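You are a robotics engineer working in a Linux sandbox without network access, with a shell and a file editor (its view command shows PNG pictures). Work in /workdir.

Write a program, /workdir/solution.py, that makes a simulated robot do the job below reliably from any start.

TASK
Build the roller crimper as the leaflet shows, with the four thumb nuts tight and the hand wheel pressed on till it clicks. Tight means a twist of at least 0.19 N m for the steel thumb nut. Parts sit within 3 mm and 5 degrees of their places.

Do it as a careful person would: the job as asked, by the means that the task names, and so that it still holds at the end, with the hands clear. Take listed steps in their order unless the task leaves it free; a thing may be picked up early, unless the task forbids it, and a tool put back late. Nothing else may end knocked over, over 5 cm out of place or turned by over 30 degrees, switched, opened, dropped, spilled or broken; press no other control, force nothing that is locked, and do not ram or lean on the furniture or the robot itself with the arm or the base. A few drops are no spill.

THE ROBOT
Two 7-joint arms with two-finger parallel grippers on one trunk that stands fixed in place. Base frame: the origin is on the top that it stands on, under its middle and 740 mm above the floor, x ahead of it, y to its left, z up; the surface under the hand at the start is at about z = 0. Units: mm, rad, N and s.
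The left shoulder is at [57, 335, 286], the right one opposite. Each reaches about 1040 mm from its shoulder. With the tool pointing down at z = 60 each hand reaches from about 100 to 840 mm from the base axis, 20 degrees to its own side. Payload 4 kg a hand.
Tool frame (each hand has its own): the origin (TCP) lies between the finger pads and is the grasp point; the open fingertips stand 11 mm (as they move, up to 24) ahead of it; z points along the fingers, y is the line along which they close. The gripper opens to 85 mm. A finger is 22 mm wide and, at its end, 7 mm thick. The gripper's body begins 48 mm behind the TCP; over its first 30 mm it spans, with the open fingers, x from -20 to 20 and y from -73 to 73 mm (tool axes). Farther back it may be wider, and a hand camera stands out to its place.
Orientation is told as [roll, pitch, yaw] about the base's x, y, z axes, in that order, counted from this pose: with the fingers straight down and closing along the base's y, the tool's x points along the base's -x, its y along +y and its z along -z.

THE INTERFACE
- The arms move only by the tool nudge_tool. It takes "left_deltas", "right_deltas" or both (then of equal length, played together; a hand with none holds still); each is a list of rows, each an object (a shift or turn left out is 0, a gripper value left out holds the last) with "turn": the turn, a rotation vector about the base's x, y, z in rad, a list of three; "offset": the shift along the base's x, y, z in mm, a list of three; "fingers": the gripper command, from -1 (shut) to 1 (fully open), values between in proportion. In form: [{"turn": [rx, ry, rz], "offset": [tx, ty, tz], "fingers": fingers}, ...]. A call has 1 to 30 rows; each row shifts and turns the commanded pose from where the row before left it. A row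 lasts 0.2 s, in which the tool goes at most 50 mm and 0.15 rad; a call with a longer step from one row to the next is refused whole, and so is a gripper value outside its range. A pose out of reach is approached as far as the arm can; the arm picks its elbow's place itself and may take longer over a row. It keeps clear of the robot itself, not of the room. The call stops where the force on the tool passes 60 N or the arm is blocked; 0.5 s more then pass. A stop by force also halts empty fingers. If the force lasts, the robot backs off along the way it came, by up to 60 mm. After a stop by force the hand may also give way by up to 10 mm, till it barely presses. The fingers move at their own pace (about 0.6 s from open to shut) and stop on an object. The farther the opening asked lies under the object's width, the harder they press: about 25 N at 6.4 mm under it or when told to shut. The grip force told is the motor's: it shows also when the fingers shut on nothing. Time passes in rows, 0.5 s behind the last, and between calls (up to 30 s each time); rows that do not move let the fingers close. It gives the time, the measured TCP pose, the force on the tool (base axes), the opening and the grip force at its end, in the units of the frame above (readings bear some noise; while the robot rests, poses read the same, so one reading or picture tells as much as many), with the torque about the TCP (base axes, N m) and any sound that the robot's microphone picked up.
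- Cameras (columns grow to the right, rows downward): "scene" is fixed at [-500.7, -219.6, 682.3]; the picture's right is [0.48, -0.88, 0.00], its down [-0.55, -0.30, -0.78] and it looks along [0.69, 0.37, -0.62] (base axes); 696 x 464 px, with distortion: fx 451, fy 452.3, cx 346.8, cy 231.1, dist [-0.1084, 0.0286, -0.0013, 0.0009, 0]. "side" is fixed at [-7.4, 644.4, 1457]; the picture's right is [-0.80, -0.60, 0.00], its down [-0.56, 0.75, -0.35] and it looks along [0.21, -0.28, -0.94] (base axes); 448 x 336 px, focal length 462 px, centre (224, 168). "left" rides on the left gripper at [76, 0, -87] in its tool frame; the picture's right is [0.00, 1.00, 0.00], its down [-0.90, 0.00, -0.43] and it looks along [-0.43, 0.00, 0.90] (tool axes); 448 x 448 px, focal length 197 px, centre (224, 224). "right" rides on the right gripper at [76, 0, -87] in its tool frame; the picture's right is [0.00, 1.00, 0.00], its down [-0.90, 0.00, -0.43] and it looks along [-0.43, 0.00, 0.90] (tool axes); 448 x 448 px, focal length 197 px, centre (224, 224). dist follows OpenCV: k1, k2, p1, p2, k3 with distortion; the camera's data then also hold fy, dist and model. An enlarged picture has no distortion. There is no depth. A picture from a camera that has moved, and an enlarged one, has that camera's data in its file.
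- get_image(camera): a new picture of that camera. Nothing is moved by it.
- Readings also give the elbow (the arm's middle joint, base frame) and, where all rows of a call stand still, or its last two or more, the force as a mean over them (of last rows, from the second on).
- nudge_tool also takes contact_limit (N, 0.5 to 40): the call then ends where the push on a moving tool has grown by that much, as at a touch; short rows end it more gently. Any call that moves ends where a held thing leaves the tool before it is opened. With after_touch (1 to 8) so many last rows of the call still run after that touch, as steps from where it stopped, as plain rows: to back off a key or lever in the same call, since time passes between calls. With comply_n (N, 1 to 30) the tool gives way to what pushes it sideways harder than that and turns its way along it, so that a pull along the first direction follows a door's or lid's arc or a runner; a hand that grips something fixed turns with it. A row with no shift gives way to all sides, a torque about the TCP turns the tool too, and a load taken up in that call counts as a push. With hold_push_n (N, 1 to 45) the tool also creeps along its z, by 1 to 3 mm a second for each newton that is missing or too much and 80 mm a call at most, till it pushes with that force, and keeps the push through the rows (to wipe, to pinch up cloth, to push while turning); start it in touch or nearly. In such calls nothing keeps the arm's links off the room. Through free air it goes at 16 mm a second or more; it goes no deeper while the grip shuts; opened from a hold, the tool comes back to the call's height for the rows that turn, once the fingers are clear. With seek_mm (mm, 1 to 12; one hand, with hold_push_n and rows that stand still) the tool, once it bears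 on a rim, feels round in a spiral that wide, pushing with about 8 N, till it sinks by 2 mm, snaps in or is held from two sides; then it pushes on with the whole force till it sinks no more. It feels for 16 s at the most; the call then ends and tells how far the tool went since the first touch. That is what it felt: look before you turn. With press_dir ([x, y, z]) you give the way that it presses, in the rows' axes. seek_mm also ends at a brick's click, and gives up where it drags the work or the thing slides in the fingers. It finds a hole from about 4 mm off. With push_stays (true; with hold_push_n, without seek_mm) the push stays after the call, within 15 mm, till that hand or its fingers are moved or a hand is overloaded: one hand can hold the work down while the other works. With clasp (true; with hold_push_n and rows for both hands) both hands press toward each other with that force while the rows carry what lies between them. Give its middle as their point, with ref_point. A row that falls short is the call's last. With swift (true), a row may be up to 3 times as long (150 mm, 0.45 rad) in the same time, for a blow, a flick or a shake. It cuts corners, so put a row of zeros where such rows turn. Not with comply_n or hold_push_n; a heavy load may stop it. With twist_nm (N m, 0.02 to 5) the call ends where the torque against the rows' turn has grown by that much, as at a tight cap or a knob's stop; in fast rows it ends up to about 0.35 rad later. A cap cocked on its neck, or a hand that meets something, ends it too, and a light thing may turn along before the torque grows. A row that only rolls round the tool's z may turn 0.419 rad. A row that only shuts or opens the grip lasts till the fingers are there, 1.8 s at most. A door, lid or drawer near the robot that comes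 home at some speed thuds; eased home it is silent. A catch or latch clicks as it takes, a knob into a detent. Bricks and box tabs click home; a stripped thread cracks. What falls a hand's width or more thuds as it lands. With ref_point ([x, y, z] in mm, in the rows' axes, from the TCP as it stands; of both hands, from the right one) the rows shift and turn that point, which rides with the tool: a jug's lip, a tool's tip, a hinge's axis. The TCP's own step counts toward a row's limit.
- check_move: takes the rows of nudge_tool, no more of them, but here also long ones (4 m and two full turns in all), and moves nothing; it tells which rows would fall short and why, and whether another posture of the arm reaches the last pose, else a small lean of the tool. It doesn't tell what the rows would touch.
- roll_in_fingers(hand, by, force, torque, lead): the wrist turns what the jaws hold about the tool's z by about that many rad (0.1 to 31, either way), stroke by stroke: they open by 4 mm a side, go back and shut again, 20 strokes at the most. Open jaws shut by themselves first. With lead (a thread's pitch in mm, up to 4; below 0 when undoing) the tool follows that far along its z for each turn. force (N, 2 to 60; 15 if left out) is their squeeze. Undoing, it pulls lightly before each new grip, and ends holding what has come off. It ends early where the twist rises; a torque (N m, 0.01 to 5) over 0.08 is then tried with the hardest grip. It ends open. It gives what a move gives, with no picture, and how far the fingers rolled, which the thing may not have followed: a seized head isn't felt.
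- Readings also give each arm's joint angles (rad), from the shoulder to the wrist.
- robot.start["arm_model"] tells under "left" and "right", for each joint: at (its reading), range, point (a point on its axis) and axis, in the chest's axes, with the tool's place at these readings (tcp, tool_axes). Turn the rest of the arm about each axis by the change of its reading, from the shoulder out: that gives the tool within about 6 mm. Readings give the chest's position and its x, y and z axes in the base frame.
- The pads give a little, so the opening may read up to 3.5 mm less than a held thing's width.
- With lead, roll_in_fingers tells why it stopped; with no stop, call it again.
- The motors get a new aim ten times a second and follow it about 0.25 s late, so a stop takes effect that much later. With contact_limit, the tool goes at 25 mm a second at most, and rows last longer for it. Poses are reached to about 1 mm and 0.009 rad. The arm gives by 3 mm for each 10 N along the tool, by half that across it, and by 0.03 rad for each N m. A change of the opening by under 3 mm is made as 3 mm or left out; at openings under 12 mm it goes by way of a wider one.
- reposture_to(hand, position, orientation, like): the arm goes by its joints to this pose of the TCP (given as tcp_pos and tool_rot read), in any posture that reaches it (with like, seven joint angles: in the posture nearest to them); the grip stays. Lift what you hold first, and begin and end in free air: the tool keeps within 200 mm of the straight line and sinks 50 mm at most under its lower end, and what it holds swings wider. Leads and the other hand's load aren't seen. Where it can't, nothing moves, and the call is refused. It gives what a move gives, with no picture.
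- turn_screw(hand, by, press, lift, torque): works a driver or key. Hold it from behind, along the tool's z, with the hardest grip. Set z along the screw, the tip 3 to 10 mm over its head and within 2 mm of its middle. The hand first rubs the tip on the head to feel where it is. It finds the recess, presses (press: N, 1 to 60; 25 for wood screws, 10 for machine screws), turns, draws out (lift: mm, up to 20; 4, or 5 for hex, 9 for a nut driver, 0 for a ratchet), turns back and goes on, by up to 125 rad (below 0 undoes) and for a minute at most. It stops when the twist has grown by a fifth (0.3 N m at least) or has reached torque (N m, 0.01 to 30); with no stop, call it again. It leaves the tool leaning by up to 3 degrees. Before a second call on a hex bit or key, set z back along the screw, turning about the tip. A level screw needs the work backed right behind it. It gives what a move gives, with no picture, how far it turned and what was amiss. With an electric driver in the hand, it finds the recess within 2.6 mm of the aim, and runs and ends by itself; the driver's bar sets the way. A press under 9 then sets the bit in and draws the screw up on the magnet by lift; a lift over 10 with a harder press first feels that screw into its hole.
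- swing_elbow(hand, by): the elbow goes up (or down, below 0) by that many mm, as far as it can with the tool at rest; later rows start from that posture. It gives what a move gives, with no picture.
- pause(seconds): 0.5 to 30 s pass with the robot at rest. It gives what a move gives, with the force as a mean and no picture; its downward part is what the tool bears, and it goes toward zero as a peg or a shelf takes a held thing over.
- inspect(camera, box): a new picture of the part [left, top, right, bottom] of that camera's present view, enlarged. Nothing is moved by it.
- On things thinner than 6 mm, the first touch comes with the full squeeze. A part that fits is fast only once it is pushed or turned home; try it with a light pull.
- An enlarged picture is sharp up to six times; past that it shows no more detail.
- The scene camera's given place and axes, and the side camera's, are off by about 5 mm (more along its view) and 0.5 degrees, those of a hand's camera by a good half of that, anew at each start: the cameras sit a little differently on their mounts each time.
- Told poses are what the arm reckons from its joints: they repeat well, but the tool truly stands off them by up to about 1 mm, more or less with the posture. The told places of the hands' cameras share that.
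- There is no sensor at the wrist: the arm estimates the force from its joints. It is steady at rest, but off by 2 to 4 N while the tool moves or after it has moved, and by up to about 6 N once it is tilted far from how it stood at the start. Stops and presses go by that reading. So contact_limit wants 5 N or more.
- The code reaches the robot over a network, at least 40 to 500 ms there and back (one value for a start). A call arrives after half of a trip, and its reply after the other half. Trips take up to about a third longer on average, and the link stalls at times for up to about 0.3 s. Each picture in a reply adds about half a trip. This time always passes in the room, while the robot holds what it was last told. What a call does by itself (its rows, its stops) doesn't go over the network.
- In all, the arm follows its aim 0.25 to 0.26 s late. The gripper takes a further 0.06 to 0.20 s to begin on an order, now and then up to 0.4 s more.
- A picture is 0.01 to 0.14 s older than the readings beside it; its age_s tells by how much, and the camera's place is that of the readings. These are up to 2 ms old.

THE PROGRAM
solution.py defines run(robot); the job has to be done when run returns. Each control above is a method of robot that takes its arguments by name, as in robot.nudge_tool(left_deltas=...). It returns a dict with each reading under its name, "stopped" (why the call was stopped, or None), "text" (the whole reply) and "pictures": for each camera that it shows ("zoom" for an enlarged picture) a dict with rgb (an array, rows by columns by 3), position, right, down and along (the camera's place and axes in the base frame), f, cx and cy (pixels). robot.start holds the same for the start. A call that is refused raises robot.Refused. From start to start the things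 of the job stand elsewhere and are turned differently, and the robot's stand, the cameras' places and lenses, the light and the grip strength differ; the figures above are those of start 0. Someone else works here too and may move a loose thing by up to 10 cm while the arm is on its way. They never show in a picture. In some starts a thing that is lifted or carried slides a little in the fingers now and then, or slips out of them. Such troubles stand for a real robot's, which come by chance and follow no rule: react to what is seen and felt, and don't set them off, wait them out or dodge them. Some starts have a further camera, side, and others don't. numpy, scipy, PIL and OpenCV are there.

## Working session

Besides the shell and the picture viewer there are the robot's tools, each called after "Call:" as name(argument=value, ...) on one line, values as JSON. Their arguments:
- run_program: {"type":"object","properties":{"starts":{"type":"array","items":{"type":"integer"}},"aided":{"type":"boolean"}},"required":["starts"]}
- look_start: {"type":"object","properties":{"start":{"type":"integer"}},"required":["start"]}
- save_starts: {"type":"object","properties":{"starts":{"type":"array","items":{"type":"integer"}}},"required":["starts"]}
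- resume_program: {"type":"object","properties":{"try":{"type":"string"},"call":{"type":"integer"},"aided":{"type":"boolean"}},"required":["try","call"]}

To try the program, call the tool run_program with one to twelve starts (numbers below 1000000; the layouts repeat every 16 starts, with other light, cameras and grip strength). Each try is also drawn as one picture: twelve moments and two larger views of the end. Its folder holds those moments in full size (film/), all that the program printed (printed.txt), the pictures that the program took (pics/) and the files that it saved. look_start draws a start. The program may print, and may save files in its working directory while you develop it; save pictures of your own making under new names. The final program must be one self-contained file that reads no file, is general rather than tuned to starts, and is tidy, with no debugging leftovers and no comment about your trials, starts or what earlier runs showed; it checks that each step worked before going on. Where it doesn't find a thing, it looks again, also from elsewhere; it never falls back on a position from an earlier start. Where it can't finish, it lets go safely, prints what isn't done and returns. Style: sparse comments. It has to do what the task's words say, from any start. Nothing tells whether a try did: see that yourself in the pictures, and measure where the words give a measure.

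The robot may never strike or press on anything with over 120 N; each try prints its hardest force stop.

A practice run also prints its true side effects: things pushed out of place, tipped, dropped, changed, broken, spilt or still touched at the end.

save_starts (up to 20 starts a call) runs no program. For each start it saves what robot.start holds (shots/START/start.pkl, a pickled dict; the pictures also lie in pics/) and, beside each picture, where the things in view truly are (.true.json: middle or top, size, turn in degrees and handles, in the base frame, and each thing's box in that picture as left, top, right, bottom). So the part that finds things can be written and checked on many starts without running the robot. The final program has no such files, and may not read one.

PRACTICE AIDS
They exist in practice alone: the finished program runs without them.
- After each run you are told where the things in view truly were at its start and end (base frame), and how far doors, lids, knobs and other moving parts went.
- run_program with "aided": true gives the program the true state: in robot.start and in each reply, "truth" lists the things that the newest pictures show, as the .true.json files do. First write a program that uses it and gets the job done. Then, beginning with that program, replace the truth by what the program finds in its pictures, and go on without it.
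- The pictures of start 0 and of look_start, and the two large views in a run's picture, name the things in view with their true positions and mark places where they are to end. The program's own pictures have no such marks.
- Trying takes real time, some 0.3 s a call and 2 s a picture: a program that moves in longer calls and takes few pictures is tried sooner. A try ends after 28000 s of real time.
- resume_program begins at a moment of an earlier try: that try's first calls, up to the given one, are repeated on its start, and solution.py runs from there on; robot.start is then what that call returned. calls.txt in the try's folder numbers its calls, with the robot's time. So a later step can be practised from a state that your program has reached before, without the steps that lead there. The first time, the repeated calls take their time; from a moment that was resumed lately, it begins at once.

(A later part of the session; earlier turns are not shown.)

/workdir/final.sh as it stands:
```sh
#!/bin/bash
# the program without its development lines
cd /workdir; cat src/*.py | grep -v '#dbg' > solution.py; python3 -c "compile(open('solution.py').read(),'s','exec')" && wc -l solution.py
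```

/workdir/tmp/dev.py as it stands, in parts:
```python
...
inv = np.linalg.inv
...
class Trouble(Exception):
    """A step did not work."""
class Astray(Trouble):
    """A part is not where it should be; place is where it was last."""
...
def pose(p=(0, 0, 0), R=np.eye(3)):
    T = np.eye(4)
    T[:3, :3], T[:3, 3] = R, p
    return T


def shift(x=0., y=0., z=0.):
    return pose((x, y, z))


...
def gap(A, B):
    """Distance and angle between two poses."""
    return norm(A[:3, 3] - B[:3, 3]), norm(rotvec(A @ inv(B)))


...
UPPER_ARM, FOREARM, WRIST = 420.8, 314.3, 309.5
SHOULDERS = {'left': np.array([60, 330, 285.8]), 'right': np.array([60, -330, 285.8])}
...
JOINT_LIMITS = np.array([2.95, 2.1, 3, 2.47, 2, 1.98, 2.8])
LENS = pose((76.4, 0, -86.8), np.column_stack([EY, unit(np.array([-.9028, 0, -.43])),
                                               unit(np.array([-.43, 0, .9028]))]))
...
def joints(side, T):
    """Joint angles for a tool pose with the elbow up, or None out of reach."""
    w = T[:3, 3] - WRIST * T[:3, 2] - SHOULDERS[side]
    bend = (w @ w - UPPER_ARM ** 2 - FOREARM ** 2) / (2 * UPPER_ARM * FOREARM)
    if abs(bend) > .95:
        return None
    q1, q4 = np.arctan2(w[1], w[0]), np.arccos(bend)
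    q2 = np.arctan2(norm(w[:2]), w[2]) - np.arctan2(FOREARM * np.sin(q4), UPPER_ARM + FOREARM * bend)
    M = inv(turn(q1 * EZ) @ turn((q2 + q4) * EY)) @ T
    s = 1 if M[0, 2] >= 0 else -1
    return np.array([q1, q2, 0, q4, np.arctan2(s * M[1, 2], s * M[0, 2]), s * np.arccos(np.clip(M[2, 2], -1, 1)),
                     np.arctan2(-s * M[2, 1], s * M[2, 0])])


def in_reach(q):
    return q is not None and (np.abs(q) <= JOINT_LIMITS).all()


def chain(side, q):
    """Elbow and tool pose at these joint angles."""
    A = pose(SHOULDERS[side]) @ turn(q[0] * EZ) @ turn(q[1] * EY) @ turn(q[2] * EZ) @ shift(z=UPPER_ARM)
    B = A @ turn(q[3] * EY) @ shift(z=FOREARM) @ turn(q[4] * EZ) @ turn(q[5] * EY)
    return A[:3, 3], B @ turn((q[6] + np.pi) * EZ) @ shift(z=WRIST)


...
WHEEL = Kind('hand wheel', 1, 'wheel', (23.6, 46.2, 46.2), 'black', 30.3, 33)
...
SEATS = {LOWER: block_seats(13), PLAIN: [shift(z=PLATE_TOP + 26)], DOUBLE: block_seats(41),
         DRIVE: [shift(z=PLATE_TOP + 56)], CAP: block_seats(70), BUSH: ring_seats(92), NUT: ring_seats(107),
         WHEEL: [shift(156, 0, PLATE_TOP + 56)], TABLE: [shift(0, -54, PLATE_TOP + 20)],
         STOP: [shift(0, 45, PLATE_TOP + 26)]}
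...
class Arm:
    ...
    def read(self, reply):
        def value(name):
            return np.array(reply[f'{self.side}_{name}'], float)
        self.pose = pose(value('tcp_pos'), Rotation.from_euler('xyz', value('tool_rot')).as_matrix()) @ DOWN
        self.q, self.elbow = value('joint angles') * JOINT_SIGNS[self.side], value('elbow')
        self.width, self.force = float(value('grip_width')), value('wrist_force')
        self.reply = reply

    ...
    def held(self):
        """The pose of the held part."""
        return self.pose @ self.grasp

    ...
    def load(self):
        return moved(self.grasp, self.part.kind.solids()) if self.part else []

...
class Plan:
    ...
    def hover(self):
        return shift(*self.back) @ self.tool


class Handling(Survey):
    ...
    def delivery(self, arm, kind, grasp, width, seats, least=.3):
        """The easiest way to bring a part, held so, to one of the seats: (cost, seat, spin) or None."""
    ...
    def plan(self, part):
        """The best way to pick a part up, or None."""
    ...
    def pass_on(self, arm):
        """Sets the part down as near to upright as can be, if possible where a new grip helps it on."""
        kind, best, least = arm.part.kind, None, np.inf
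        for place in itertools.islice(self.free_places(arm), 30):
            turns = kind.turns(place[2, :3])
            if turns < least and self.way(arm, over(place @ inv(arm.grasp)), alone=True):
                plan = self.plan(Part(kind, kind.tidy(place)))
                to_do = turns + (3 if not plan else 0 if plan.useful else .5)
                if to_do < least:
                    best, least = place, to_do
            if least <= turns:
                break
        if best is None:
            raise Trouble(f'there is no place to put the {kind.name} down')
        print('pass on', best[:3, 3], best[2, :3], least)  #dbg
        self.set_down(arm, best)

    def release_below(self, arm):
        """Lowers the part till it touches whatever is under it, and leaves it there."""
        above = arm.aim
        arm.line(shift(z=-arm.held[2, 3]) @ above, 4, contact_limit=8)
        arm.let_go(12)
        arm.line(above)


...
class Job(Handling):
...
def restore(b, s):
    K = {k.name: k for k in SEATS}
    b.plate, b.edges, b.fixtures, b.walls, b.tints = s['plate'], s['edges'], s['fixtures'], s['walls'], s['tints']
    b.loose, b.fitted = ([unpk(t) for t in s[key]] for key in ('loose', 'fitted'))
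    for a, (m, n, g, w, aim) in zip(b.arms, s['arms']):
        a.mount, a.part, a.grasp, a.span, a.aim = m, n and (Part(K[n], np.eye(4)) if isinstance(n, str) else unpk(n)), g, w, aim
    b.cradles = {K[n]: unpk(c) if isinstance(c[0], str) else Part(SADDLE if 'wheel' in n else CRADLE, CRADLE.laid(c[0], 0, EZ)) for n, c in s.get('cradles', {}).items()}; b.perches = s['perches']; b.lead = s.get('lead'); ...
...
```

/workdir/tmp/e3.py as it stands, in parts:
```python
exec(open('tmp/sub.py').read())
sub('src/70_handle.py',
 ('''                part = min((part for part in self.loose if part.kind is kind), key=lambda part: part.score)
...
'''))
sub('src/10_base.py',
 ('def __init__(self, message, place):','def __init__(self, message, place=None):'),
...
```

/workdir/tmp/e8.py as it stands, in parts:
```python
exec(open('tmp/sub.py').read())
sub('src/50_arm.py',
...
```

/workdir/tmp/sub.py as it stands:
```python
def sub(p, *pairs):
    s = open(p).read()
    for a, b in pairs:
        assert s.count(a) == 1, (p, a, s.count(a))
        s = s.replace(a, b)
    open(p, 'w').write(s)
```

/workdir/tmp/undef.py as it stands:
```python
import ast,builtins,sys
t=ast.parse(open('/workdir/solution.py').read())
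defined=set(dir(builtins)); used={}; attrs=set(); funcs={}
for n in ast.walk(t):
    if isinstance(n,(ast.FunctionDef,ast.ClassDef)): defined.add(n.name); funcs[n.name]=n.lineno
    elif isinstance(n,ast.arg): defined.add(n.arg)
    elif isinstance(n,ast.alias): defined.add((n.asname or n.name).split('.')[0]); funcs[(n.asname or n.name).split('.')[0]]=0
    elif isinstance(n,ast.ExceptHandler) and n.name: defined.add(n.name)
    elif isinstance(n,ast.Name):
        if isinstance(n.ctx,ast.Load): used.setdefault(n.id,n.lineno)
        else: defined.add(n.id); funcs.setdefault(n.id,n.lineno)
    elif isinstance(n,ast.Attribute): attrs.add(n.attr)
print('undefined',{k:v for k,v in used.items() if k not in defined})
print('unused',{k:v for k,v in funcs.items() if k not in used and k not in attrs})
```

Call:
run_program(starts=[512,513,514,515,516,517,518,519,520,521,522,523])

```text
start 512: the program ran to its end; ended at 2009 s after 528 calls; force stops 0; side effects: none; picture: runs/079_start512/film.png
truly, at the start (base frame, mm): lower bearing block middle [84.0, 67.0, 13.0], turned 91.0 degrees; lower bearing block middle [289.0, -310.0, 13.0], turned -86.0 degrees; plain roller middle [482.0, 266.0, 23.0], turned -135.0 degrees; double bearing block middle [210.0, -29.0, 15.0], turned -49.0 degrees; double bearing block middle [181.0, 153.0, 15.0], turned 70.0 degrees; drive roller middle [585.0, 280.0, 23.0], turned -133.0 degrees; bearing cap middle [484.0, 67.0, 14.0], turned 143.0 degrees; bearing cap middle [56.0, -150.0, 14.0], turned -1.0 degrees; spring bush middle [22.0, 163.0, 8.0], turned -7.0 degrees; spring bush middle [37.0, -245.0, 8.0], turned 126.0 degrees; spring bush middle [-53.0, -183.0, 8.0], turned -48.0 degrees; spring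 bush middle [95.0, -37.0, 8.0], turned -28.0 degrees; feed table middle [475.0, 500.0, 20.0], turned -133.0 degrees; depth stop middle [732.0, 396.0, 26.0], turned 54.0 degrees; steel thumb nut middle [-96.0, 0.0, 7.0], turned -41.0 degrees; steel thumb nut middle [-72.0, 105.0, 7.0], turned -161.0 degrees
truly, at the end (base frame, mm): lower bearing block middle [453.0, 215.0, 23.0], turned -135.0 degrees; lower bearing block middle [279.0, 42.0, 23.0], turned 45.0 degrees; plain roller middle [366.0, 129.0, 36.0], turned -45.0 degrees; double bearing block middle [279.0, 42.0, 51.0], turned 45.0 degrees; double bearing block middle [453.0, 215.0, 51.0], turned 45.0 degrees; drive roller middle [360.0, 122.0, 66.0], turned 135.0 degrees; bearing cap middle [280.0, 43.0, 80.0], turned -135.0 degrees; bearing cap middle [453.0, 215.0, 80.0], turned 45.0 degrees; spring bush middle [470.0, 197.0, 102.0], turned -122.0 degrees; spring bush middle [262.0, 60.0, 102.0], turned 11.0 degrees; spring bush middle [297.0, 25.0, 102.0], turned 37.0 degrees; feed table middle [328.0, 167.0, 30.0], turned -135.0 degrees; depth stop middle [398.0, 97.0, 36.0], turned 45.0 degrees; steel thumb nut middle [470.0, 197.0, 117.0], turned -174.0 degrees; steel thumb nut middle [262.0, 61.0, 117.0], turned -160.0 degrees; steel thumb nut middle [297.0, 25.0, 117.0], turned 175.0 degrees
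Trying again: the thumb nut could not be picked up where it lay.
The roller crimper is built.

start 513: the program ran to its end; ended at 1543 s after 402 calls; force stops 0; side effects: none; picture: runs/079_start513/film.png
truly, at the start (base frame, mm): lower bearing block middle [493.0, 192.0, 13.0], turned -171.0 degrees; lower bearing block middle [487.0, -26.0, 13.0], turned -2.0 degrees; plain roller middle [364.0, 346.0, 23.0], turned -86.0 degrees; double bearing block middle [160.0, -135.0, 15.0], turned 165.0 degrees; double bearing block middle [173.0, 96.0, 15.0], turned 105.0 degrees; drive roller middle [432.0, 420.0, 23.0], turned -87.0 degrees; bearing cap middle [95.0, -236.0, 14.0], turned 163.0 degrees; bearing cap middle [412.0, -176.0, 14.0], turned 1.0 degrees; spring bush middle [410.0, -81.0, 8.0], turned 32.0 degrees; spring bush middle [221.0, -267.0, 8.0], turned 122.0 degrees; spring bush middle [491.0, 61.0, 8.0], turned 50.0 degrees; spring bush middle [508.0, -356.0, 8.0], turned 9.0 degrees; feed table middle [349.0, 525.0, 20.0], turned 179.0 degrees; depth stop middle [487.0, 658.0, 26.0], turned 18.0 degrees; steel thumb nut middle [310.0, -255.0, 7.0], turned 159.0 degrees; steel thumb nut middle [432.0, -382.0, 7.0], turned -37.0 degrees
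truly, at the end (base frame, mm): lower bearing block middle [368.0, 28.0, 23.0], turned 90.0 degrees; lower bearing block middle [368.0, 272.0, 23.0], turned 90.0 degrees; plain roller middle [368.0, 150.0, 36.0], turned 180.0 degrees; double bearing block middle [367.0, 273.0, 51.0], turned -90.0 degrees; double bearing block middle [368.0, 27.0, 51.0], turned 90.0 degrees; drive roller middle [368.0, 140.0, 66.0], turned -180.0 degrees; bearing cap middle [368.0, 28.0, 80.0], turned 90.0 degrees; bearing cap middle [368.0, 273.0, 80.0], turned 90.0 degrees; spring bush middle [393.0, 272.0, 102.0], turned 62.0 degrees; spring bush middle [343.0, 272.0, 102.0], turned -166.0 degrees; spring bush middle [393.0, 28.0, 102.0], turned 39.0 degrees; spring bush middle [343.0, 28.0, 102.0], turned 60.0 degrees; feed table middle [349.0, 525.0, 20.0], turned 179.0 degrees; depth stop middle [487.0, 658.0, 26.0], turned 18.0 degrees; steel thumb nut middle [393.0, 272.0, 117.0], turned 177.0 degrees; steel thumb nut middle [343.0, 28.0, 117.0], turned -1.0 degrees
Trying again: the lower bearing block could not be picked up where it lay.
Trying again: the left arm finds no free way.
Trying again: the left arm finds no free way.
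Trying again: there is no place to put the hand wheel down.
Trying again: there is no place to put the hand wheel down.
Trying again: there is no place to put the hand wheel down.
Trying again: there is no place to put the hand wheel down.
Trying again: there is no place to put the hand wheel down.
Trying again: there is no place to put the hand wheel down.
Trying again: there is no place to put the hand wheel down.
Trying again: there is no place to put the hand wheel down.
Trying again: there is no place to put the hand wheel down.
Trying again: there is no place to put the hand wheel down.
Trying again: there is no place to put the hand wheel down.
Trying again: there is no place to put the hand wheel down.
Trying again: there is no place to put the hand wheel down.
Trying again: there is no place to put the hand wheel down.
Trying again: there is no place to put the hand wheel down.
Trying again: there is no place to put the hand wheel down.
Trying again: there is no place to put the hand wheel down.
Trying again: there is no place to put the hand wheel down.
Trying again: there is no place to put the hand wheel down.
Trying again: there is no place to put the hand wheel down.
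Trying again: there is no place to put the hand wheel down.
Trying again: there is no place to put the hand wheel down.
Trying again: there is no place to put the hand wheel down.
Trying again: there is no place to put the hand wheel down.
Trying again: there is no place to put the hand wheel down.
Stopped: the hand wheel could not be fitted. Not fitted: hand wheel, feed table, depth stop.
While finishing: there is no place to put the hand wheel down.

start 514: the program ran to its end; ended at 1648 s after 479 calls; force stops 0; side effects: none; picture: runs/079_start514/film.png
truly, at the start (base frame, mm): lower bearing block middle [180.0, -86.0, 13.0], turned -49.0 degrees; lower bearing block middle [494.0, -191.0, 13.0], turned -61.0 degrees; plain roller middle [296.0, 334.0, 23.0], turned -86.0 degrees; double bearing block middle [242.0, -327.0, 15.0], turned 70.0 degrees; double bearing block middle [486.0, -20.0, 15.0], turned -151.0 degrees; drive roller middle [380.0, 420.0, 23.0], turned -87.0 degrees; bearing cap middle [352.0, -284.0, 14.0], turned 62.0 degrees; bearing cap middle [543.0, -265.0, 14.0], turned -32.0 degrees; spring bush middle [437.0, -122.0, 8.0], turned -145.0 degrees; spring bush middle [230.0, 49.0, 8.0], turned 64.0 degrees; spring bush middle [484.0, -134.0, 8.0], turned -153.0 degrees; spring bush middle [196.0, -177.0, 8.0], turned 37.0 degrees; feed table middle [366.0, 491.0, 20.0], turned -1.0 degrees; depth stop middle [383.0, 648.0, 26.0], turned -70.0 degrees; steel thumb nut middle [111.0, -170.0, 7.0], turned 0.0 degrees; steel thumb nut middle [246.0, -103.0, 7.0], turned 30.0 degrees
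truly, at the end (base frame, mm): lower bearing block middle [367.0, 273.0, 23.0], turned 90.0 degrees; lower bearing block middle [368.0, 27.0, 23.0], turned -90.0 degrees; plain roller middle [368.0, 150.0, 36.0], turned 0.0 degrees; double bearing block middle [368.0, 27.0, 51.0], turned 90.0 degrees; double bearing block middle [367.0, 273.0, 51.0], turned -90.0 degrees; drive roller middle [367.0, 139.0, 66.0], turned 180.0 degrees; bearing cap middle [367.0, 272.0, 80.0], turned 90.0 degrees; bearing cap middle [367.0, 28.0, 80.0], turned -90.0 degrees; spring bush middle [341.0, 272.0, 102.0], turned -115.0 degrees; spring bush middle [391.0, 272.0, 102.0], turned 113.0 degrees; spring bush middle [392.0, 28.0, 102.0], turned -145.0 degrees; spring bush middle [343.0, 28.0, 102.0], turned 68.0 degrees; feed table middle [313.0, 150.0, 30.0], turned -90.0 degrees; depth stop middle [413.0, 150.0, 36.0], turned 90.0 degrees; steel thumb nut middle [393.0, 28.0, 117.0], turned -102.0 degrees; steel thumb nut middle [392.0, 272.0, 117.0], turned 53.0 degrees
The roller crimper is built.

start 515: the program ran to its end; ended at 2213 s after 582 calls; force stops 0; side effects: none; picture: runs/079_start515/film.png
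truly, at the start (base frame, mm): lower bearing block middle [163.0, -280.0, 13.0], turned 25.0 degrees; lower bearing block middle [113.0, -30.0, 13.0], turned -93.0 degrees; plain roller middle [266.0, 344.0, 23.0], turned -98.0 degrees; double bearing block middle [105.0, 144.0, 15.0], turned -138.0 degrees; double bearing block middle [386.0, -286.0, 15.0], turned -32.0 degrees; drive roller middle [318.0, 417.0, 23.0], turned -93.0 degrees; bearing cap middle [133.0, -181.0, 14.0], turned -69.0 degrees; bearing cap middle [544.0, -116.0, 14.0], turned -123.0 degrees; spring bush middle [291.0, -79.0, 8.0], turned 105.0 degrees; spring bush middle [245.0, -69.0, 8.0], turned -33.0 degrees; spring bush middle [60.0, -260.0, 8.0], turned -76.0 degrees; spring bush middle [460.0, -164.0, 8.0], turned 16.0 degrees; feed table middle [211.0, 633.0, 20.0], turned -177.0 degrees; depth stop middle [113.0, 496.0, 26.0], turned -2.0 degrees; steel thumb nut middle [36.0, -177.0, 7.0], turned 112.0 degrees; steel thumb nut middle [342.0, -65.0, 7.0], turned -98.0 degrees
truly, at the end (base frame, mm): lower bearing block middle [268.0, 272.0, 23.0], turned -90.0 degrees; lower bearing block middle [267.0, 27.0, 23.0], turned -90.0 degrees; plain roller middle [267.0, 150.0, 36.0], turned 180.0 degrees; double bearing block middle [268.0, 272.0, 51.0], turned 90.0 degrees; double bearing block middle [267.0, 27.0, 51.0], turned -90.0 degrees; drive roller middle [267.0, 141.0, 66.0], turned 180.0 degrees; bearing cap middle [266.0, 28.0, 80.0], turned 91.0 degrees; bearing cap middle [268.0, 272.0, 80.0], turned -91.0 degrees; spring bush middle [291.0, 27.0, 102.0], turned 115.0 degrees; spring bush middle [242.0, 271.0, 102.0], turned -3.0 degrees; spring bush middle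 [292.0, 271.0, 102.0], turned -170.0 degrees; spring bush middle [241.0, 27.0, 102.0], turned 9.0 degrees; feed table middle [213.0, 151.0, 30.0], turned 90.0 degrees; depth stop middle [312.0, 150.0, 36.0], turned 90.0 degrees; steel thumb nut middle [292.0, 272.0, 117.0], turned -106.0 degrees; steel thumb nut middle [242.0, 272.0, 117.0], turned -91.0 degrees
Trying again: the bearing cap slipped out of the fingers.
Trying again: the bearing cap slipped out of the fingers.
The roller crimper is built.

start 516: the program ran to its end; ended at 2001 s after 467 calls; force stops 0; side effects: none; picture: runs/079_start516/film.png
truly, at the start (base frame, mm): lower bearing block middle [132.0, -208.0, 13.0], turned -21.0 degrees; lower bearing block middle [196.0, 63.0, 13.0], turned 57.0 degrees; plain roller middle [377.0, 340.0, 23.0], turned -90.0 degrees; double bearing block middle [548.0, -314.0, 15.0], turned 39.0 degrees; double bearing block middle [582.0, -186.0, 15.0], turned -47.0 degrees; drive roller middle [422.0, 434.0, 23.0], turned -88.0 degrees; bearing cap middle [483.0, -231.0, 14.0], turned -178.0 degrees; bearing cap middle [189.0, -59.0, 14.0], turned 50.0 degrees; spring bush middle [496.0, 106.0, 8.0], turned -47.0 degrees; spring bush middle [345.0, -154.0, 8.0], turned 69.0 degrees; spring bush middle [165.0, -306.0, 8.0], turned -150.0 degrees; spring bush middle [299.0, -96.0, 8.0], turned 161.0 degrees; feed table middle [368.0, 492.0, 20.0], turned 0.0 degrees; depth stop middle [351.0, 598.0, 26.0], turned -18.0 degrees; steel thumb nut middle [376.0, -43.0, 7.0], turned -153.0 degrees; steel thumb nut middle [243.0, -147.0, 7.0], turned 136.0 degrees
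truly, at the end (base frame, mm): lower bearing block middle [368.0, 273.0, 23.0], turned -90.0 degrees; lower bearing block middle [369.0, 27.0, 23.0], turned -90.0 degrees; plain roller middle [368.0, 150.0, 36.0], turned -180.0 degrees; double bearing block middle [368.0, 273.0, 51.0], turned 90.0 degrees; double bearing block middle [368.0, 27.0, 51.0], turned -90.0 degrees; drive roller middle [368.0, 141.0, 66.0], turned -180.0 degrees; bearing cap middle [368.0, 28.0, 80.0], turned 90.0 degrees; bearing cap middle [367.0, 272.0, 80.0], turned 90.0 degrees; spring bush middle [343.0, 28.0, 102.0], turned -38.0 degrees; spring bush middle [393.0, 28.0, 102.0], turned 79.0 degrees; spring bush middle [342.0, 272.0, 102.0], turned -140.0 degrees; spring bush middle [393.0, 272.0, 102.0], turned -149.0 degrees; feed table middle [314.0, 150.0, 30.0], turned -90.0 degrees; depth stop middle [412.0, 150.0, 36.0], turned -90.0 degrees; steel thumb nut middle [393.0, 28.0, 117.0], turned -166.0 degrees; steel thumb nut middle [343.0, 28.0, 117.0], turned 136.0 degrees
The roller crimper is built.

start 517: the program ran to its end; ended at 1849 s after 478 calls; force stops 0; side effects: none; picture: runs/079_start517/film.png
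truly, at the start (base frame, mm): lower bearing block middle [379.0, -390.0, 13.0], turned 11.0 degrees; lower bearing block middle [334.0, -283.0, 13.0], turned 160.0 degrees; plain roller middle [372.0, 334.0, 23.0], turned -93.0 degrees; double bearing block middle [206.0, -332.0, 15.0], turned -83.0 degrees; double bearing block middle [514.0, -276.0, 15.0], turned 68.0 degrees; drive roller middle [364.0, 437.0, 23.0], turned -91.0 degrees; bearing cap middle [212.0, -92.0, 14.0], turned -96.0 degrees; bearing cap middle [637.0, -128.0, 14.0], turned -29.0 degrees; spring bush middle [487.0, 93.0, 8.0], turned 14.0 degrees; spring bush middle [426.0, -98.0, 8.0], turned -167.0 degrees; spring bush middle [461.0, -72.0, 8.0], turned 76.0 degrees; spring bush middle [248.0, -226.0, 8.0], turned 108.0 degrees; feed table middle [368.0, 492.0, 20.0], turned 0.0 degrees; depth stop middle [392.0, 624.0, 26.0], turned 114.0 degrees; steel thumb nut middle [240.0, 54.0, 7.0], turned 174.0 degrees; steel thumb nut middle [370.0, -149.0, 7.0], turned 148.0 degrees
truly, at the end (base frame, mm): lower bearing block middle [368.0, 28.0, 23.0], turned 90.0 degrees; lower bearing block middle [368.0, 273.0, 23.0], turned -90.0 degrees; plain roller middle [368.0, 150.0, 36.0], turned -180.0 degrees; double bearing block middle [368.0, 273.0, 51.0], turned -90.0 degrees; double bearing block middle [368.0, 28.0, 51.0], turned 90.0 degrees; drive roller middle [368.0, 141.0, 66.0], turned -180.0 degrees; bearing cap middle [368.0, 272.0, 80.0], turned -90.0 degrees; bearing cap middle [368.0, 28.0, 80.0], turned 90.0 degrees; spring bush middle [342.0, 28.0, 102.0], turned 26.0 degrees; spring bush middle [393.0, 28.0, 102.0], turned 138.0 degrees; feed table middle [314.0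, 151.0, 30.0], turned -90.0 degrees; depth stop middle [413.0, 149.0, 36.0], turned -90.0 degrees; steel thumb nut middle [393.0, 272.0, 117.0], turned -165.0 degrees; steel thumb nut middle [393.0, 28.0, 117.0], turned 133.0 degrees; steel thumb nut middle [343.0, 272.0, 117.0], turned 107.0 degrees; steel thumb nut middle [343.0, 28.0, 117.0], turned -162.0 degrees
Trying again: the double bearing block could not be picked up where it lay.
The roller crimper is built.

start 518: the program ran to its end; ended at 2234 s after 684 calls; force stops 0; side effects: none; picture: runs/079_start518/film.png
truly, at the start (base frame, mm): lower bearing block middle [92.0, 139.0, 13.0], turned -82.0 degrees; lower bearing block middle [185.0, 238.0, 13.0], turned 39.0 degrees; plain roller middle [479.0, 305.0, 23.0], turned -137.0 degrees; double bearing block middle [106.0, -172.0, 15.0], turned 96.0 degrees; double bearing block middle [158.0, -44.0, 15.0], turned 130.0 degrees; drive roller middle [597.0, 274.0, 23.0], turned -139.0 degrees; bearing cap middle [-118.0, -45.0, 14.0], turned 31.0 degrees; bearing cap middle [301.0, -257.0, 14.0], turned 67.0 degrees; spring bush middle [275.0, -31.0, 8.0], turned -99.0 degrees; spring bush middle [252.0, -288.0, 8.0], turned -41.0 degrees; spring bush middle [255.0, -199.0, 8.0], turned -140.0 degrees; spring bush middle [372.0, -19.0, 8.0], turned -81.0 degrees; feed table middle [591.0, 371.0, 20.0], turned -42.0 degrees; depth stop middle [724.0, 399.0, 26.0], turned -107.0 degrees; steel thumb nut middle [4.0, 173.0, 7.0], turned 156.0 degrees; steel thumb nut middle [83.0, -92.0, 7.0], turned -174.0 degrees
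truly, at the end (base frame, mm): lower bearing block middle [286.0, 35.0, 23.0], turned 47.0 degrees; lower bearing block middle [452.0, 213.0, 23.0], turned -133.0 degrees; plain roller middle [369.0, 124.0, 36.0], turned -43.0 degrees; double bearing block middle [452.0, 214.0, 51.0], turned 47.0 degrees; double bearing block middle [285.0, 35.0, 51.0], turned -133.0 degrees; drive roller middle [362.0, 116.0, 66.0], turned 137.0 degrees; bearing cap middle [452.0, 213.0, 80.0], turned -133.0 degrees; bearing cap middle [285.0, 35.0, 80.0], turned 47.0 degrees; spring bush middle [434.0, 230.0, 102.0], turned -52.0 degrees; spring bush middle [471.0, 196.0, 102.0], turned -31.0 degrees; spring bush middle [268.0, 52.0, 102.0], turned 151.0 degrees; spring bush middle [305.0, 18.0, 102.0], turned -35.0 degrees; feed table middle [329.0, 160.0, 30.0], turned 47.0 degrees; depth stop middle [401.0, 94.0, 36.0], turned -133.0 degrees; steel thumb nut middle [304.0, 18.0, 117.0], turned -6.0 degrees; steel thumb nut middle [470.0, 197.0, 117.0], turned -174.0 degrees
Trying again: the bearing cap slipped out of the fingers.
Trying again: the bearing cap slipped out of the fingers.
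Trying again: the spring bush could not be picked up where it lay.
Trying again: the spring bush slipped out of the fingers.
Trying again: the thumb nut could not be picked up where it lay.
Trying again: the thumb nut needs a new look.
The roller crimper is built.

start 519: the program ran to its end; ended at 1758 s after 492 calls; force stops 0; side effects: none; picture: runs/079_start519/film.png
truly, at the start (base frame, mm): lower bearing block middle [219.0, 0.0, 13.0], turned -171.0 degrees; lower bearing block middle [132.0, 245.0, 13.0], turned 138.0 degrees; plain roller middle [309.0, 393.0, 23.0], turned -90.0 degrees; double bearing block middle [440.0, 149.0, 15.0], turned 151.0 degrees; double bearing block middle [4.0, -113.0, 15.0], turned -152.0 degrees; drive roller middle [366.0, 460.0, 23.0], turned -93.0 degrees; bearing cap middle [174.0, -328.0, 14.0], turned -142.0 degrees; bearing cap middle [227.0, -96.0, 14.0], turned -19.0 degrees; spring bush middle [531.0, -59.0, 8.0], turned 161.0 degrees; spring bush middle [434.0, 346.0, 8.0], turned -32.0 degrees; spring bush middle [372.0, -72.0, 8.0], turned 175.0 degrees; spring bush middle [475.0, -80.0, 8.0], turned -10.0 degrees; feed table middle [343.0, 540.0, 20.0], turned -13.0 degrees; depth stop middle [336.0, 650.0, 26.0], turned -148.0 degrees; steel thumb nut middle [438.0, 73.0, 7.0], turned 95.0 degrees; steel thumb nut middle [234.0, -370.0, 7.0], turned 69.0 degrees
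truly, at the end (base frame, mm): lower bearing block middle [317.0, 77.0, 23.0], turned -90.0 degrees; lower bearing block middle [318.0, 323.0, 23.0], turned -90.0 degrees; plain roller middle [318.0, 200.0, 36.0], turned 180.0 degrees; double bearing block middle [318.0, 77.0, 51.0], turned 90.0 degrees; double bearing block middle [318.0, 323.0, 51.0], turned -90.0 degrees; drive roller middle [318.0, 189.0, 66.0], turned -180.0 degrees; bearing cap middle [317.0, 322.0, 80.0], turned -90.0 degrees; bearing cap middle [318.0, 78.0, 80.0], turned 90.0 degrees; spring bush middle [293.0, 322.0, 102.0], turned -129.0 degrees; spring bush middle [342.0, 322.0, 102.0], turned -42.0 degrees; spring bush middle [343.0, 78.0, 102.0], turned -176.0 degrees; spring bush middle [293.0, 78.0, 102.0], turned -21.0 degrees; feed table middle [264.0, 200.0, 30.0], turned -90.0 degrees; depth stop middle [363.0, 200.0, 36.0], turned 90.0 degrees; steel thumb nut middle [343.0, 78.0, 117.0], turned 80.0 degrees; steel thumb nut middle [343.0, 322.0, 117.0], turned 154.0 degrees
Trying again: the double bearing block could not be picked up where it lay.
Trying again: the hand wheel could not be picked up where it lay.
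The roller crimper is built.

start 520: the program ran to its end; ended at 1749 s after 478 calls; force stops 0; side effects: none; picture: runs/079_start520/film.png
truly, at the start (base frame, mm): lower bearing block middle [82.0, -123.0, 13.0], turned -118.0 degrees; lower bearing block middle [340.0, -191.0, 13.0], turned 153.0 degrees; plain roller middle [209.0, 98.0, 23.0], turned -83.0 degrees; double bearing block middle [156.0, -601.0, 15.0], turned -85.0 degrees; double bearing block middle [318.0, -322.0, 15.0], turned -133.0 degrees; drive roller middle [261.0, 190.0, 23.0], turned -93.0 degrees; bearing cap middle [428.0, -576.0, 14.0], turned -82.0 degrees; bearing cap middle [326.0, -508.0, 14.0], turned 31.0 degrees; spring bush middle [388.0, -345.0, 8.0], turned -14.0 degrees; spring bush middle [97.0, -534.0, 8.0], turned -24.0 degrees; spring bush middle [-66.0, -371.0, 8.0], turned -91.0 degrees; spring bush middle [358.0, -427.0, 8.0], turned 16.0 degrees; feed table middle [224.0, 258.0, 20.0], turned -179.0 degrees; depth stop middle [201.0, 392.0, 26.0], turned -178.0 degrees; steel thumb nut middle [160.0, -421.0, 7.0], turned -138.0 degrees; steel thumb nut middle [96.0, -247.0, 7.0], turned -127.0 degrees
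truly, at the end (base frame, mm): lower bearing block middle [218.0, 23.0, 23.0], turned -90.0 degrees; lower bearing block middle [217.0, -222.0, 23.0], turned -90.0 degrees; plain roller middle [217.0, -99.0, 36.0], turned 0.0 degrees; double bearing block middle [217.0, -222.0, 51.0], turned -90.0 degrees; double bearing block middle [218.0, 23.0, 51.0], turned -90.0 degrees; drive roller middle [218.0, -109.0, 66.0], turned 180.0 degrees; bearing cap middle [218.0, -221.0, 80.0], turned 90.0 degrees; bearing cap middle [218.0, 23.0, 80.0], turned 90.0 degrees; spring bush middle [242.0, 22.0, 102.0], turned -24.0 degrees; spring bush middle [242.0, -222.0, 102.0], turned 87.0 degrees; spring bush middle [192.0, -221.0, 102.0], turned 80.0 degrees; spring bush middle [192.0, 22.0, 102.0], turned 105.0 degrees; feed table middle [163.0, -100.0, 30.0], turned -90.0 degrees; depth stop middle [263.0, -100.0, 36.0], turned 90.0 degrees; steel thumb nut middle [193.0, -222.0, 117.0], turned 101.0 degrees; steel thumb nut middle [242.0, 22.0, 117.0], turned 91.0 degrees
The roller crimper is built.

start 521: the program ran to its end; ended at 1783 s after 461 calls; force stops 0; side effects: none; picture: runs/079_start521/film.png
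truly, at the start (base frame, mm): lower bearing block middle [297.0, -382.0, 13.0], turned -154.0 degrees; lower bearing block middle [445.0, -266.0, 13.0], turned -140.0 degrees; plain roller middle [288.0, 351.0, 23.0], turned -94.0 degrees; double bearing block middle [219.0, 12.0, 15.0], turned -104.0 degrees; double bearing block middle [484.0, 77.0, 15.0], turned 164.0 degrees; drive roller middle [388.0, 421.0, 23.0], turned -90.0 degrees; bearing cap middle [192.0, -219.0, 14.0], turned -8.0 degrees; bearing cap middle [313.0, -169.0, 14.0], turned 117.0 degrees; spring bush middle [341.0, -100.0, 8.0], turned 47.0 degrees; spring bush middle [291.0, -78.0, 8.0], turned -3.0 degrees; spring bush middle [627.0, -204.0, 8.0], turned -126.0 degrees; spring bush middle [388.0, -344.0, 8.0], turned -166.0 degrees; feed table middle [495.0, 480.0, 20.0], turned -4.0 degrees; depth stop middle [522.0, 601.0, 26.0], turned 6.0 degrees; steel thumb nut middle [164.0, -322.0, 7.0], turned 81.0 degrees; steel thumb nut middle [336.0, -39.0, 7.0], turned 159.0 degrees
truly, at the end (base frame, mm): lower bearing block middle [368.0, 28.0, 23.0], turned -90.0 degrees; lower bearing block middle [368.0, 273.0, 23.0], turned -90.0 degrees; plain roller middle [369.0, 150.0, 36.0], turned -180.0 degrees; double bearing block middle [368.0, 273.0, 51.0], turned -90.0 degrees; double bearing block middle [368.0, 28.0, 51.0], turned 90.0 degrees; drive roller middle [368.0, 140.0, 66.0], turned 180.0 degrees; bearing cap middle [368.0, 272.0, 80.0], turned 90.0 degrees; bearing cap middle [368.0, 28.0, 80.0], turned 90.0 degrees; spring bush middle [343.0, 28.0, 102.0], turned 58.0 degrees; spring bush middle [393.0, 272.0, 102.0], turned 48.0 degrees; spring bush middle [343.0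, 272.0, 102.0], turned -95.0 degrees; spring bush middle [393.0, 29.0, 102.0], turned -115.0 degrees; feed table middle [314.0, 150.0, 30.0], turned -90.0 degrees; depth stop middle [413.0, 150.0, 36.0], turned -90.0 degrees; steel thumb nut middle [392.0, 272.0, 117.0], turned 40.0 degrees; steel thumb nut middle [393.0, 28.0, 117.0], turned 139.0 degrees
Trying again: the lower bearing block could not be picked up where it lay.
The roller crimper is built.

start 522: the program ran to its end; ended at 1677 s after 466 calls; force stops 0; side effects: none; picture: runs/079_start522/film.png
truly, at the start (base frame, mm): lower bearing block middle [185.0, 181.0, 13.0], turned 119.0 degrees; lower bearing block middle [404.0, -240.0, 13.0], turned 18.0 degrees; plain roller middle [350.0, 344.0, 23.0], turned -82.0 degrees; double bearing block middle [68.0, -112.0, 15.0], turned -109.0 degrees; double bearing block middle [606.0, -113.0, 15.0], turned -105.0 degrees; drive roller middle [416.0, 428.0, 23.0], turned -95.0 degrees; bearing cap middle [428.0, -125.0, 14.0], turned 177.0 degrees; bearing cap middle [472.0, -11.0, 14.0], turned -11.0 degrees; spring bush middle [451.0, -235.0, 8.0], turned -1.0 degrees; spring bush middle [229.0, -288.0, 8.0], turned 97.0 degrees; spring bush middle [502.0, -289.0, 8.0], turned -161.0 degrees; spring bush middle [366.0, -52.0, 8.0], turned -102.0 degrees; feed table middle [280.0, 514.0, 20.0], turned -14.0 degrees; depth stop middle [200.0, 624.0, 26.0], turned -6.0 degrees; steel thumb nut middle [563.0, -171.0, 7.0], turned 88.0 degrees; steel thumb nut middle [238.0, -32.0, 7.0], turned 151.0 degrees
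truly, at the end (base frame, mm): lower bearing block middle [368.0, 27.0, 23.0], turned 90.0 degrees; lower bearing block middle [368.0, 273.0, 23.0], turned 90.0 degrees; plain roller middle [368.0, 149.0, 36.0], turned 180.0 degrees; double bearing block middle [368.0, 273.0, 51.0], turned -90.0 degrees; double bearing block middle [368.0, 27.0, 51.0], turned 90.0 degrees; drive roller middle [368.0, 140.0, 66.0], turned 180.0 degrees; bearing cap middle [368.0, 272.0, 80.0], turned -90.0 degrees; bearing cap middle [368.0, 28.0, 80.0], turned -90.0 degrees; spring bush middle [343.0, 272.0, 102.0], turned 47.0 degrees; spring bush middle [343.0, 29.0, 102.0], turned 126.0 degrees; spring bush middle [393.0, 28.0, 102.0], turned -110.0 degrees; spring bush middle [393.0, 272.0, 102.0], turned -74.0 degrees; feed table middle [313.0, 150.0, 30.0], turned -90.0 degrees; depth stop middle [413.0, 150.0, 36.0], turned -90.0 degrees; steel thumb nut middle [343.0, 272.0, 117.0], turned 115.0 degrees; steel thumb nut middle [342.0, 28.0, 117.0], turned 118.0 degrees
The roller crimper is built.

start 523: the program ran to its end; ended at 1826 s after 477 calls; force stops 0; side effects: none; picture: runs/079_start523/film.png
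truly, at the start (base frame, mm): lower bearing block middle [146.0, 205.0, 13.0], turned 41.0 degrees; lower bearing block middle [334.0, 19.0, 13.0], turned 83.0 degrees; plain roller middle [302.0, 389.0, 23.0], turned -84.0 degrees; double bearing block middle [237.0, -34.0, 15.0], turned 158.0 degrees; double bearing block middle [121.0, 111.0, 15.0], turned -79.0 degrees; drive roller middle [286.0, 466.0, 23.0], turned -87.0 degrees; bearing cap middle [232.0, -141.0, 14.0], turned 59.0 degrees; bearing cap middle [439.0, -236.0, 14.0], turned 158.0 degrees; spring bush middle [451.0, 233.0, 8.0], turned -18.0 degrees; spring bush middle [442.0, 62.0, 8.0], turned 31.0 degrees; spring bush middle [491.0, -273.0, 8.0], turned 129.0 degrees; spring bush middle [445.0, -20.0, 8.0], turned -84.0 degrees; feed table middle [337.0, 577.0, 20.0], turned -158.0 degrees; depth stop middle [278.0, 731.0, 26.0], turned 176.0 degrees; steel thumb nut middle [207.0, -252.0, 7.0], turned 136.0 degrees; steel thumb nut middle [66.0, -188.0, 7.0], turned -60.0 degrees
truly, at the end (base frame, mm): lower bearing block middle [318.0, 77.0, 23.0], turned 90.0 degrees; lower bearing block middle [318.0, 322.0, 23.0], turned 90.0 degrees; plain roller middle [317.0, 200.0, 36.0], turned -180.0 degrees; double bearing block middle [317.0, 77.0, 51.0], turned 90.0 degrees; double bearing block middle [318.0, 322.0, 51.0], turned -90.0 degrees; drive roller middle [317.0, 190.0, 66.0], turned -180.0 degrees; bearing cap middle [318.0, 77.0, 80.0], turned 90.0 degrees; bearing cap middle [317.0, 322.0, 80.0], turned -90.0 degrees; spring bush middle [343.0, 78.0, 102.0], turned 31.0 degrees; spring bush middle [292.0, 321.0, 102.0], turned 100.0 degrees; spring bush middle [293.0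, 78.0, 102.0], turned 178.0 degrees; spring bush middle [342.0, 321.0, 102.0], turned -13.0 degrees; feed table middle [264.0, 200.0, 30.0], turned 90.0 degrees; depth stop middle [363.0, 200.0, 36.0], turned 90.0 degrees; steel thumb nut middle [342.0, 322.0, 117.0], turned 158.0 degrees; steel thumb nut middle [292.0, 322.0, 117.0], turned -121.0 degrees
Trying again: the spring bush could not be picked up where it lay.
The roller crimper is built.
```

```bash
cd /workdir; tail -22 runs/079_start513/calls.txt | tr '\n' ';'; ls runs/079_start513/pics | tail -8; for f in $(ls runs/079_start513/pics/*.json | tail -3); do echo $f; cat $f | tr -d ' \n' | cut -c1-400; echo; done; ls -la runs/079_start51[2-5]/calls.txt runs/079_start523/calls.txt
```

```text
381 1452.1 s nudge_tool;382 1466.9 s roll_in_fingers;383 1467.9 s nudge_tool;384 1480.7 s roll_in_fingers;385 1482.3 s nudge_tool;386 1493.7 s roll_in_fingers;387 1494.7 s nudge_tool;388 1498.2 s nudge_tool;389 1498.3 s inspect;390 1499.5 s nudge_tool;391 1503.3 s nudge_tool;392 1510.7 s nudge_tool;393 1514.8 s nudge_tool;394 1514.9 s inspect;395 1516.3 s nudge_tool;396 1519.3 s nudge_tool;397 1521.0 s nudge_tool;398 1522.2 s nudge_tool;399 1523.5 s nudge_tool;400 1541.1 s nudge_tool;401 1542.1 s nudge_tool;402 1543.2 s nudge_tool;419_zoom.json
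419_zoom.png
420_zoom.json
420_zoom.png
445_zoom.json
445_zoom.png
450_zoom.json
450_zoom.png
runs/079_start513/pics/420_zoom.json
{"position":[449.4,92.2,242.9],"right":[0.7633,-0.646,0.0071],"down":[-0.5566,-0.652,0.5149],"along":[-0.328,-0.397,-0.8572],"f":325.0,"cx":370.3,"cy":370.3,"age_s":0.02}

runs/079_start513/pics/445_zoom.json
{"position":[418.9,-308.1,220.1],"right":[-0.8106,-0.5857,-0.0033],"down":[-0.5517,0.7615,0.3403],"along":[-0.1969,0.2777,-0.9403],"f":1100.9,"cx":229.6,"cy":249.2,"age_s":0.048}

runs/079_start513/pics/450_zoom.json
{"position":[391.5,-355.4,202.9],"right":[-0.9968,-0.0798,-0.0033],"down":[-0.07,0.8532,0.5168],"along":[-0.0384,0.5154,-0.8561],"f":1024.1,"cx":224.0,"cy":234.4,"age_s":0.049}

-rw-r--r-- 1 agent agent 12116 Jan  1  1970 runs/079_start512/calls.txt
-rw-r--r-- 1 agent agent  9107 Jan  1  1970 runs/079_start513/calls.txt
-rw-r--r-- 1 agent agent 10952 Jan  1  1970 runs/079_start514/calls.txt
-rw-r--r-- 1 agent agent 13347 Jan  1  1970 runs/079_start515/calls.txt
-rw-r--r-- 1 agent agent 10905 Jan  1  1970 runs/079_start523/calls.txt
```

View /workdir/runs/079_start513/film.png

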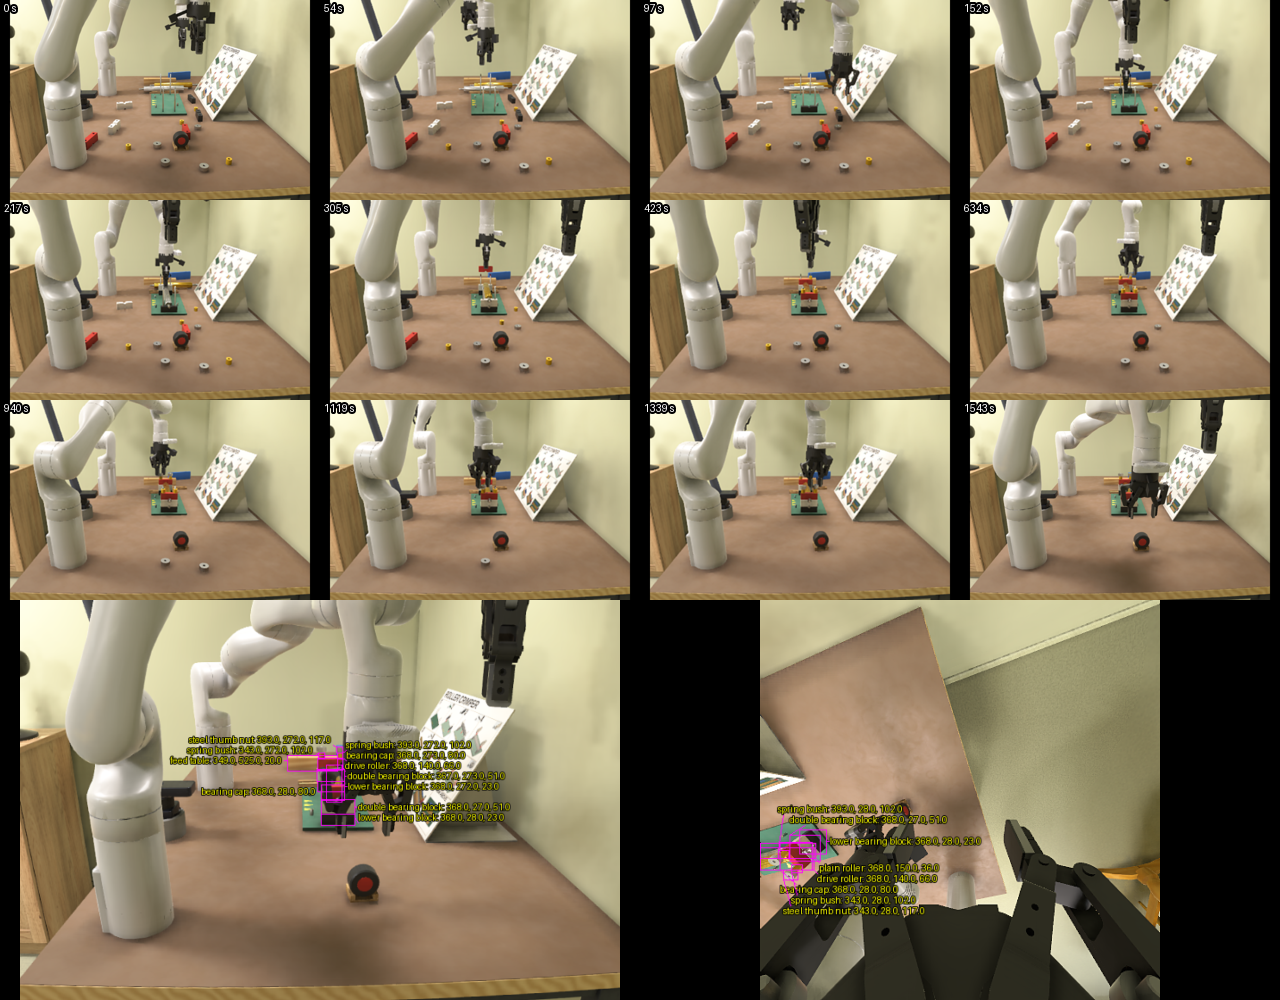

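```bash
cd /workdir && grep -n "joints(" src/*.py | grep -v "#dbg" | cut -c1-170; for d in runs/07[14]* runs/06[5-9]*; do s=${d##*start}; [ -f $d/states.pkl ] && [ $((s%16)) = 1 ] && grep -H "^## hand" $d/log.txt | head -1; done
python3 - <<'E'
exec(open('tmp/sub.py').read())
sub('src/10_base.py',
('''    """Joint angles for a tool pose with the elbow up, or None out of reach."""''','''    """Joint angles for a tool pose with the elbow up, or None where it has none."""'''),
("    if abs(bend) > .95:\n","    if abs(bend) > 1:\n"),
("    return q is not None and (np.abs(q) <= JOINT_LIMITS).all()\n","    return q is not None and q[3] > .32 and (np.abs(q) <= JOINT_LIMITS).all()\n"))
sub('src/70_handle.py',
("""        if best is None:
            raise Trouble(f'there is no place to put the {kind.name} down')
""","""        if best is None and self.setbacks > 5:
            place = arm.held[:3, 3]
            self.release_below(arm)
            raise Astray(f'the {kind.name} had to be left where it was', place)
        if best is None:
            raise Trouble(f'there is no place to put the {kind.name} down')
"""))
E
cp tmp/dev.py tmp/dev_old.py; ./build.sh tmp/dbg.py && cp solution.py tmp/dev.py; cp tmp/final_v4.py solution.py
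```

```text
src/10_base.py:236:def joints(side, T):
src/50_arm.py:36:                 like=(joints(self.side, T) * JOINT_SIGNS[self.side]).tolist())
src/50_arm.py:41:            q, before = joints(self.side, self.pose), self.elbow[2]
src/50_arm.py:141:    ends = [joints(side, start), joints(side, goal)]
src/50_arm.py:151:    vias = [q for q in (joints(side, T) for T in poses) if in_reach(q)]
src/60_bench.py:56:        postures = [joints(arm.side, T) for T in poses]
src/60_bench.py:87:        spots = [T for T in self.perches[arm.side] if joints(arm.side, T)[1] < .1 and abs(joints(arm.side, T)[0]) < 1.7
src/60_bench.py:138:            return clearance(arm.side, [joints(arm.side, T)], hand(85), busy)
src/60_bench.py:140:        here = room(arm.pose) if joints(arm.side, arm.pose) is not None else 0
src/60_bench.py:149:        return [solid for T in poses if joints(arm.side, T) is not None for solid in
src/60_bench.py:150:                moved(T, gripper(40)) + links(arm.side, chain(arm.side, joints(arm.side, T))[0], T)]
src/65_survey.py:11:    q = joints(side, T)
src/65_survey.py:147:        return arm, sorted(poses, key=lambda T: abs(joints(arm.side, T)[6] - arm.q[6]))
runs/066_start257/log.txt:## hand wheel call 436 t 1800.1
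2388 solution.py
```

```bash
cd /workdir && cat > tmp/t40.py <<'E'
import time,sys; exec(open(sys.argv[1]).read())
class R:
    Refused=Exception
    start=pickle.load(open('shots/1/start.pkl','rb'))
S=pickle.load(open('runs/066_start257/states.pkl','rb'))
b=Job(R); restore(b,S[436]); b.tried=[]
for a in b.arms: a.pose=a.aim; a.elbow=chain(a.side,joints(a.side,a.aim))[0]
import json; j=json.load(open('runs/079_start513/pics/450_zoom.json'))
T=pose(np.array(j['position']),Rotation.from_matrix(np.column_stack([j['right'],j['down'],j['along']])).as_matrix())@inv(LENS)
w=T[:3,3]-WRIST*T[:3,2]-SHOULDERS['left']; print('bend',(w@w-UPPER_ARM**2-FOREARM**2)/(2*UPPER_ARM*FOREARM))
part=[p for p in b.loose if p.kind is WHEEL][0]; plan=b.plan(part); print(plan.arm.side,plan.cost,plan.hover[:3,3],plan.hover[:3,2],T[:3,3],T[:3,2])
arm=b.arms[0]; b.loose.remove(part)
arm.part,arm.span,arm.width,arm.grasp=part,46,46,inv(shift(*82*T[:3,2])@T)@part.pose
for d in (0,2,5):
    arm.pose=arm.aim=shift(y=-d)@T
    way=b.delivery(arm,WHEEL,inv(arm.grasp),46,SEATS[WHEEL])
    goal=shift(z=107)@shift(*24*b.plate[:3,0])@b.plate@SEATS[WHEEL][0]@inv(arm.grasp)
    rows=b.way(arm,goal,alone=True); print(d,bool(way),rows and len(rows), rows and max(gap(A,B) for A,B in zip([arm.aim]+rows,rows)))
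E
python3 tmp/t40.py tmp/dev_old.py; python3 tmp/t40.py tmp/dev.py
```

```text
bend 0.9485935370841493
right 1.239954465103697 [ 376.22 -252.94  125.1 ] [ 0.06 -0.08 -1.  ] [ 385.01 -271.07  124.04] [-0.   0.1 -1. ]
0 False 22 (np.float64(16.370401105495414), np.float64(0.1253946606349546))
2 False None None
5 False None None
bend 0.9485935370841493
right 1.239954465103697 [ 376.22 -252.94  125.1 ] [ 0.06 -0.08 -1.  ] [ 385.01 -271.07  124.04] [-0.   0.1 -1. ]
0 False 22 (np.float64(16.370401105495414), np.float64(0.1253946606349546))
2 False 22 (np.float64(16.40479823287788), np.float64(0.12346086772796733))
5 False 22 (np.float64(16.708502933592985), np.float64(0.12001107964916743))
```

```bash
cd /workdir && ./final.sh && python3 tmp/undef.py && awk 'length>120' solution.py; cp solution.py tmp/final_v5.py; cp -r src tmp/src_v14; diff tmp/final_v4.py solution.py
```

```text
2301 solution.py
undefined {}
unused {'run': 2291, '_': 513}
237c237
<     """Joint angles for a tool pose with the elbow up, or None out of reach."""
---
>     """Joint angles for a tool pose with the elbow up, or None where it has none."""
240c240
<     if abs(bend) > .95:
---
>     if abs(bend) > 1:
251c251
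<     return q is not None and (np.abs(q) <= JOINT_LIMITS).all()
---
>     return q is not None and q[3] > .32 and (np.abs(q) <= JOINT_LIMITS).all()
2005a2006,2009
>         if best is None and self.setbacks > 5:
>             place = arm.held[:3, 3]
>             self.release_below(arm)
>             raise Astray(f'the {kind.name} had to be left where it was', place)
```

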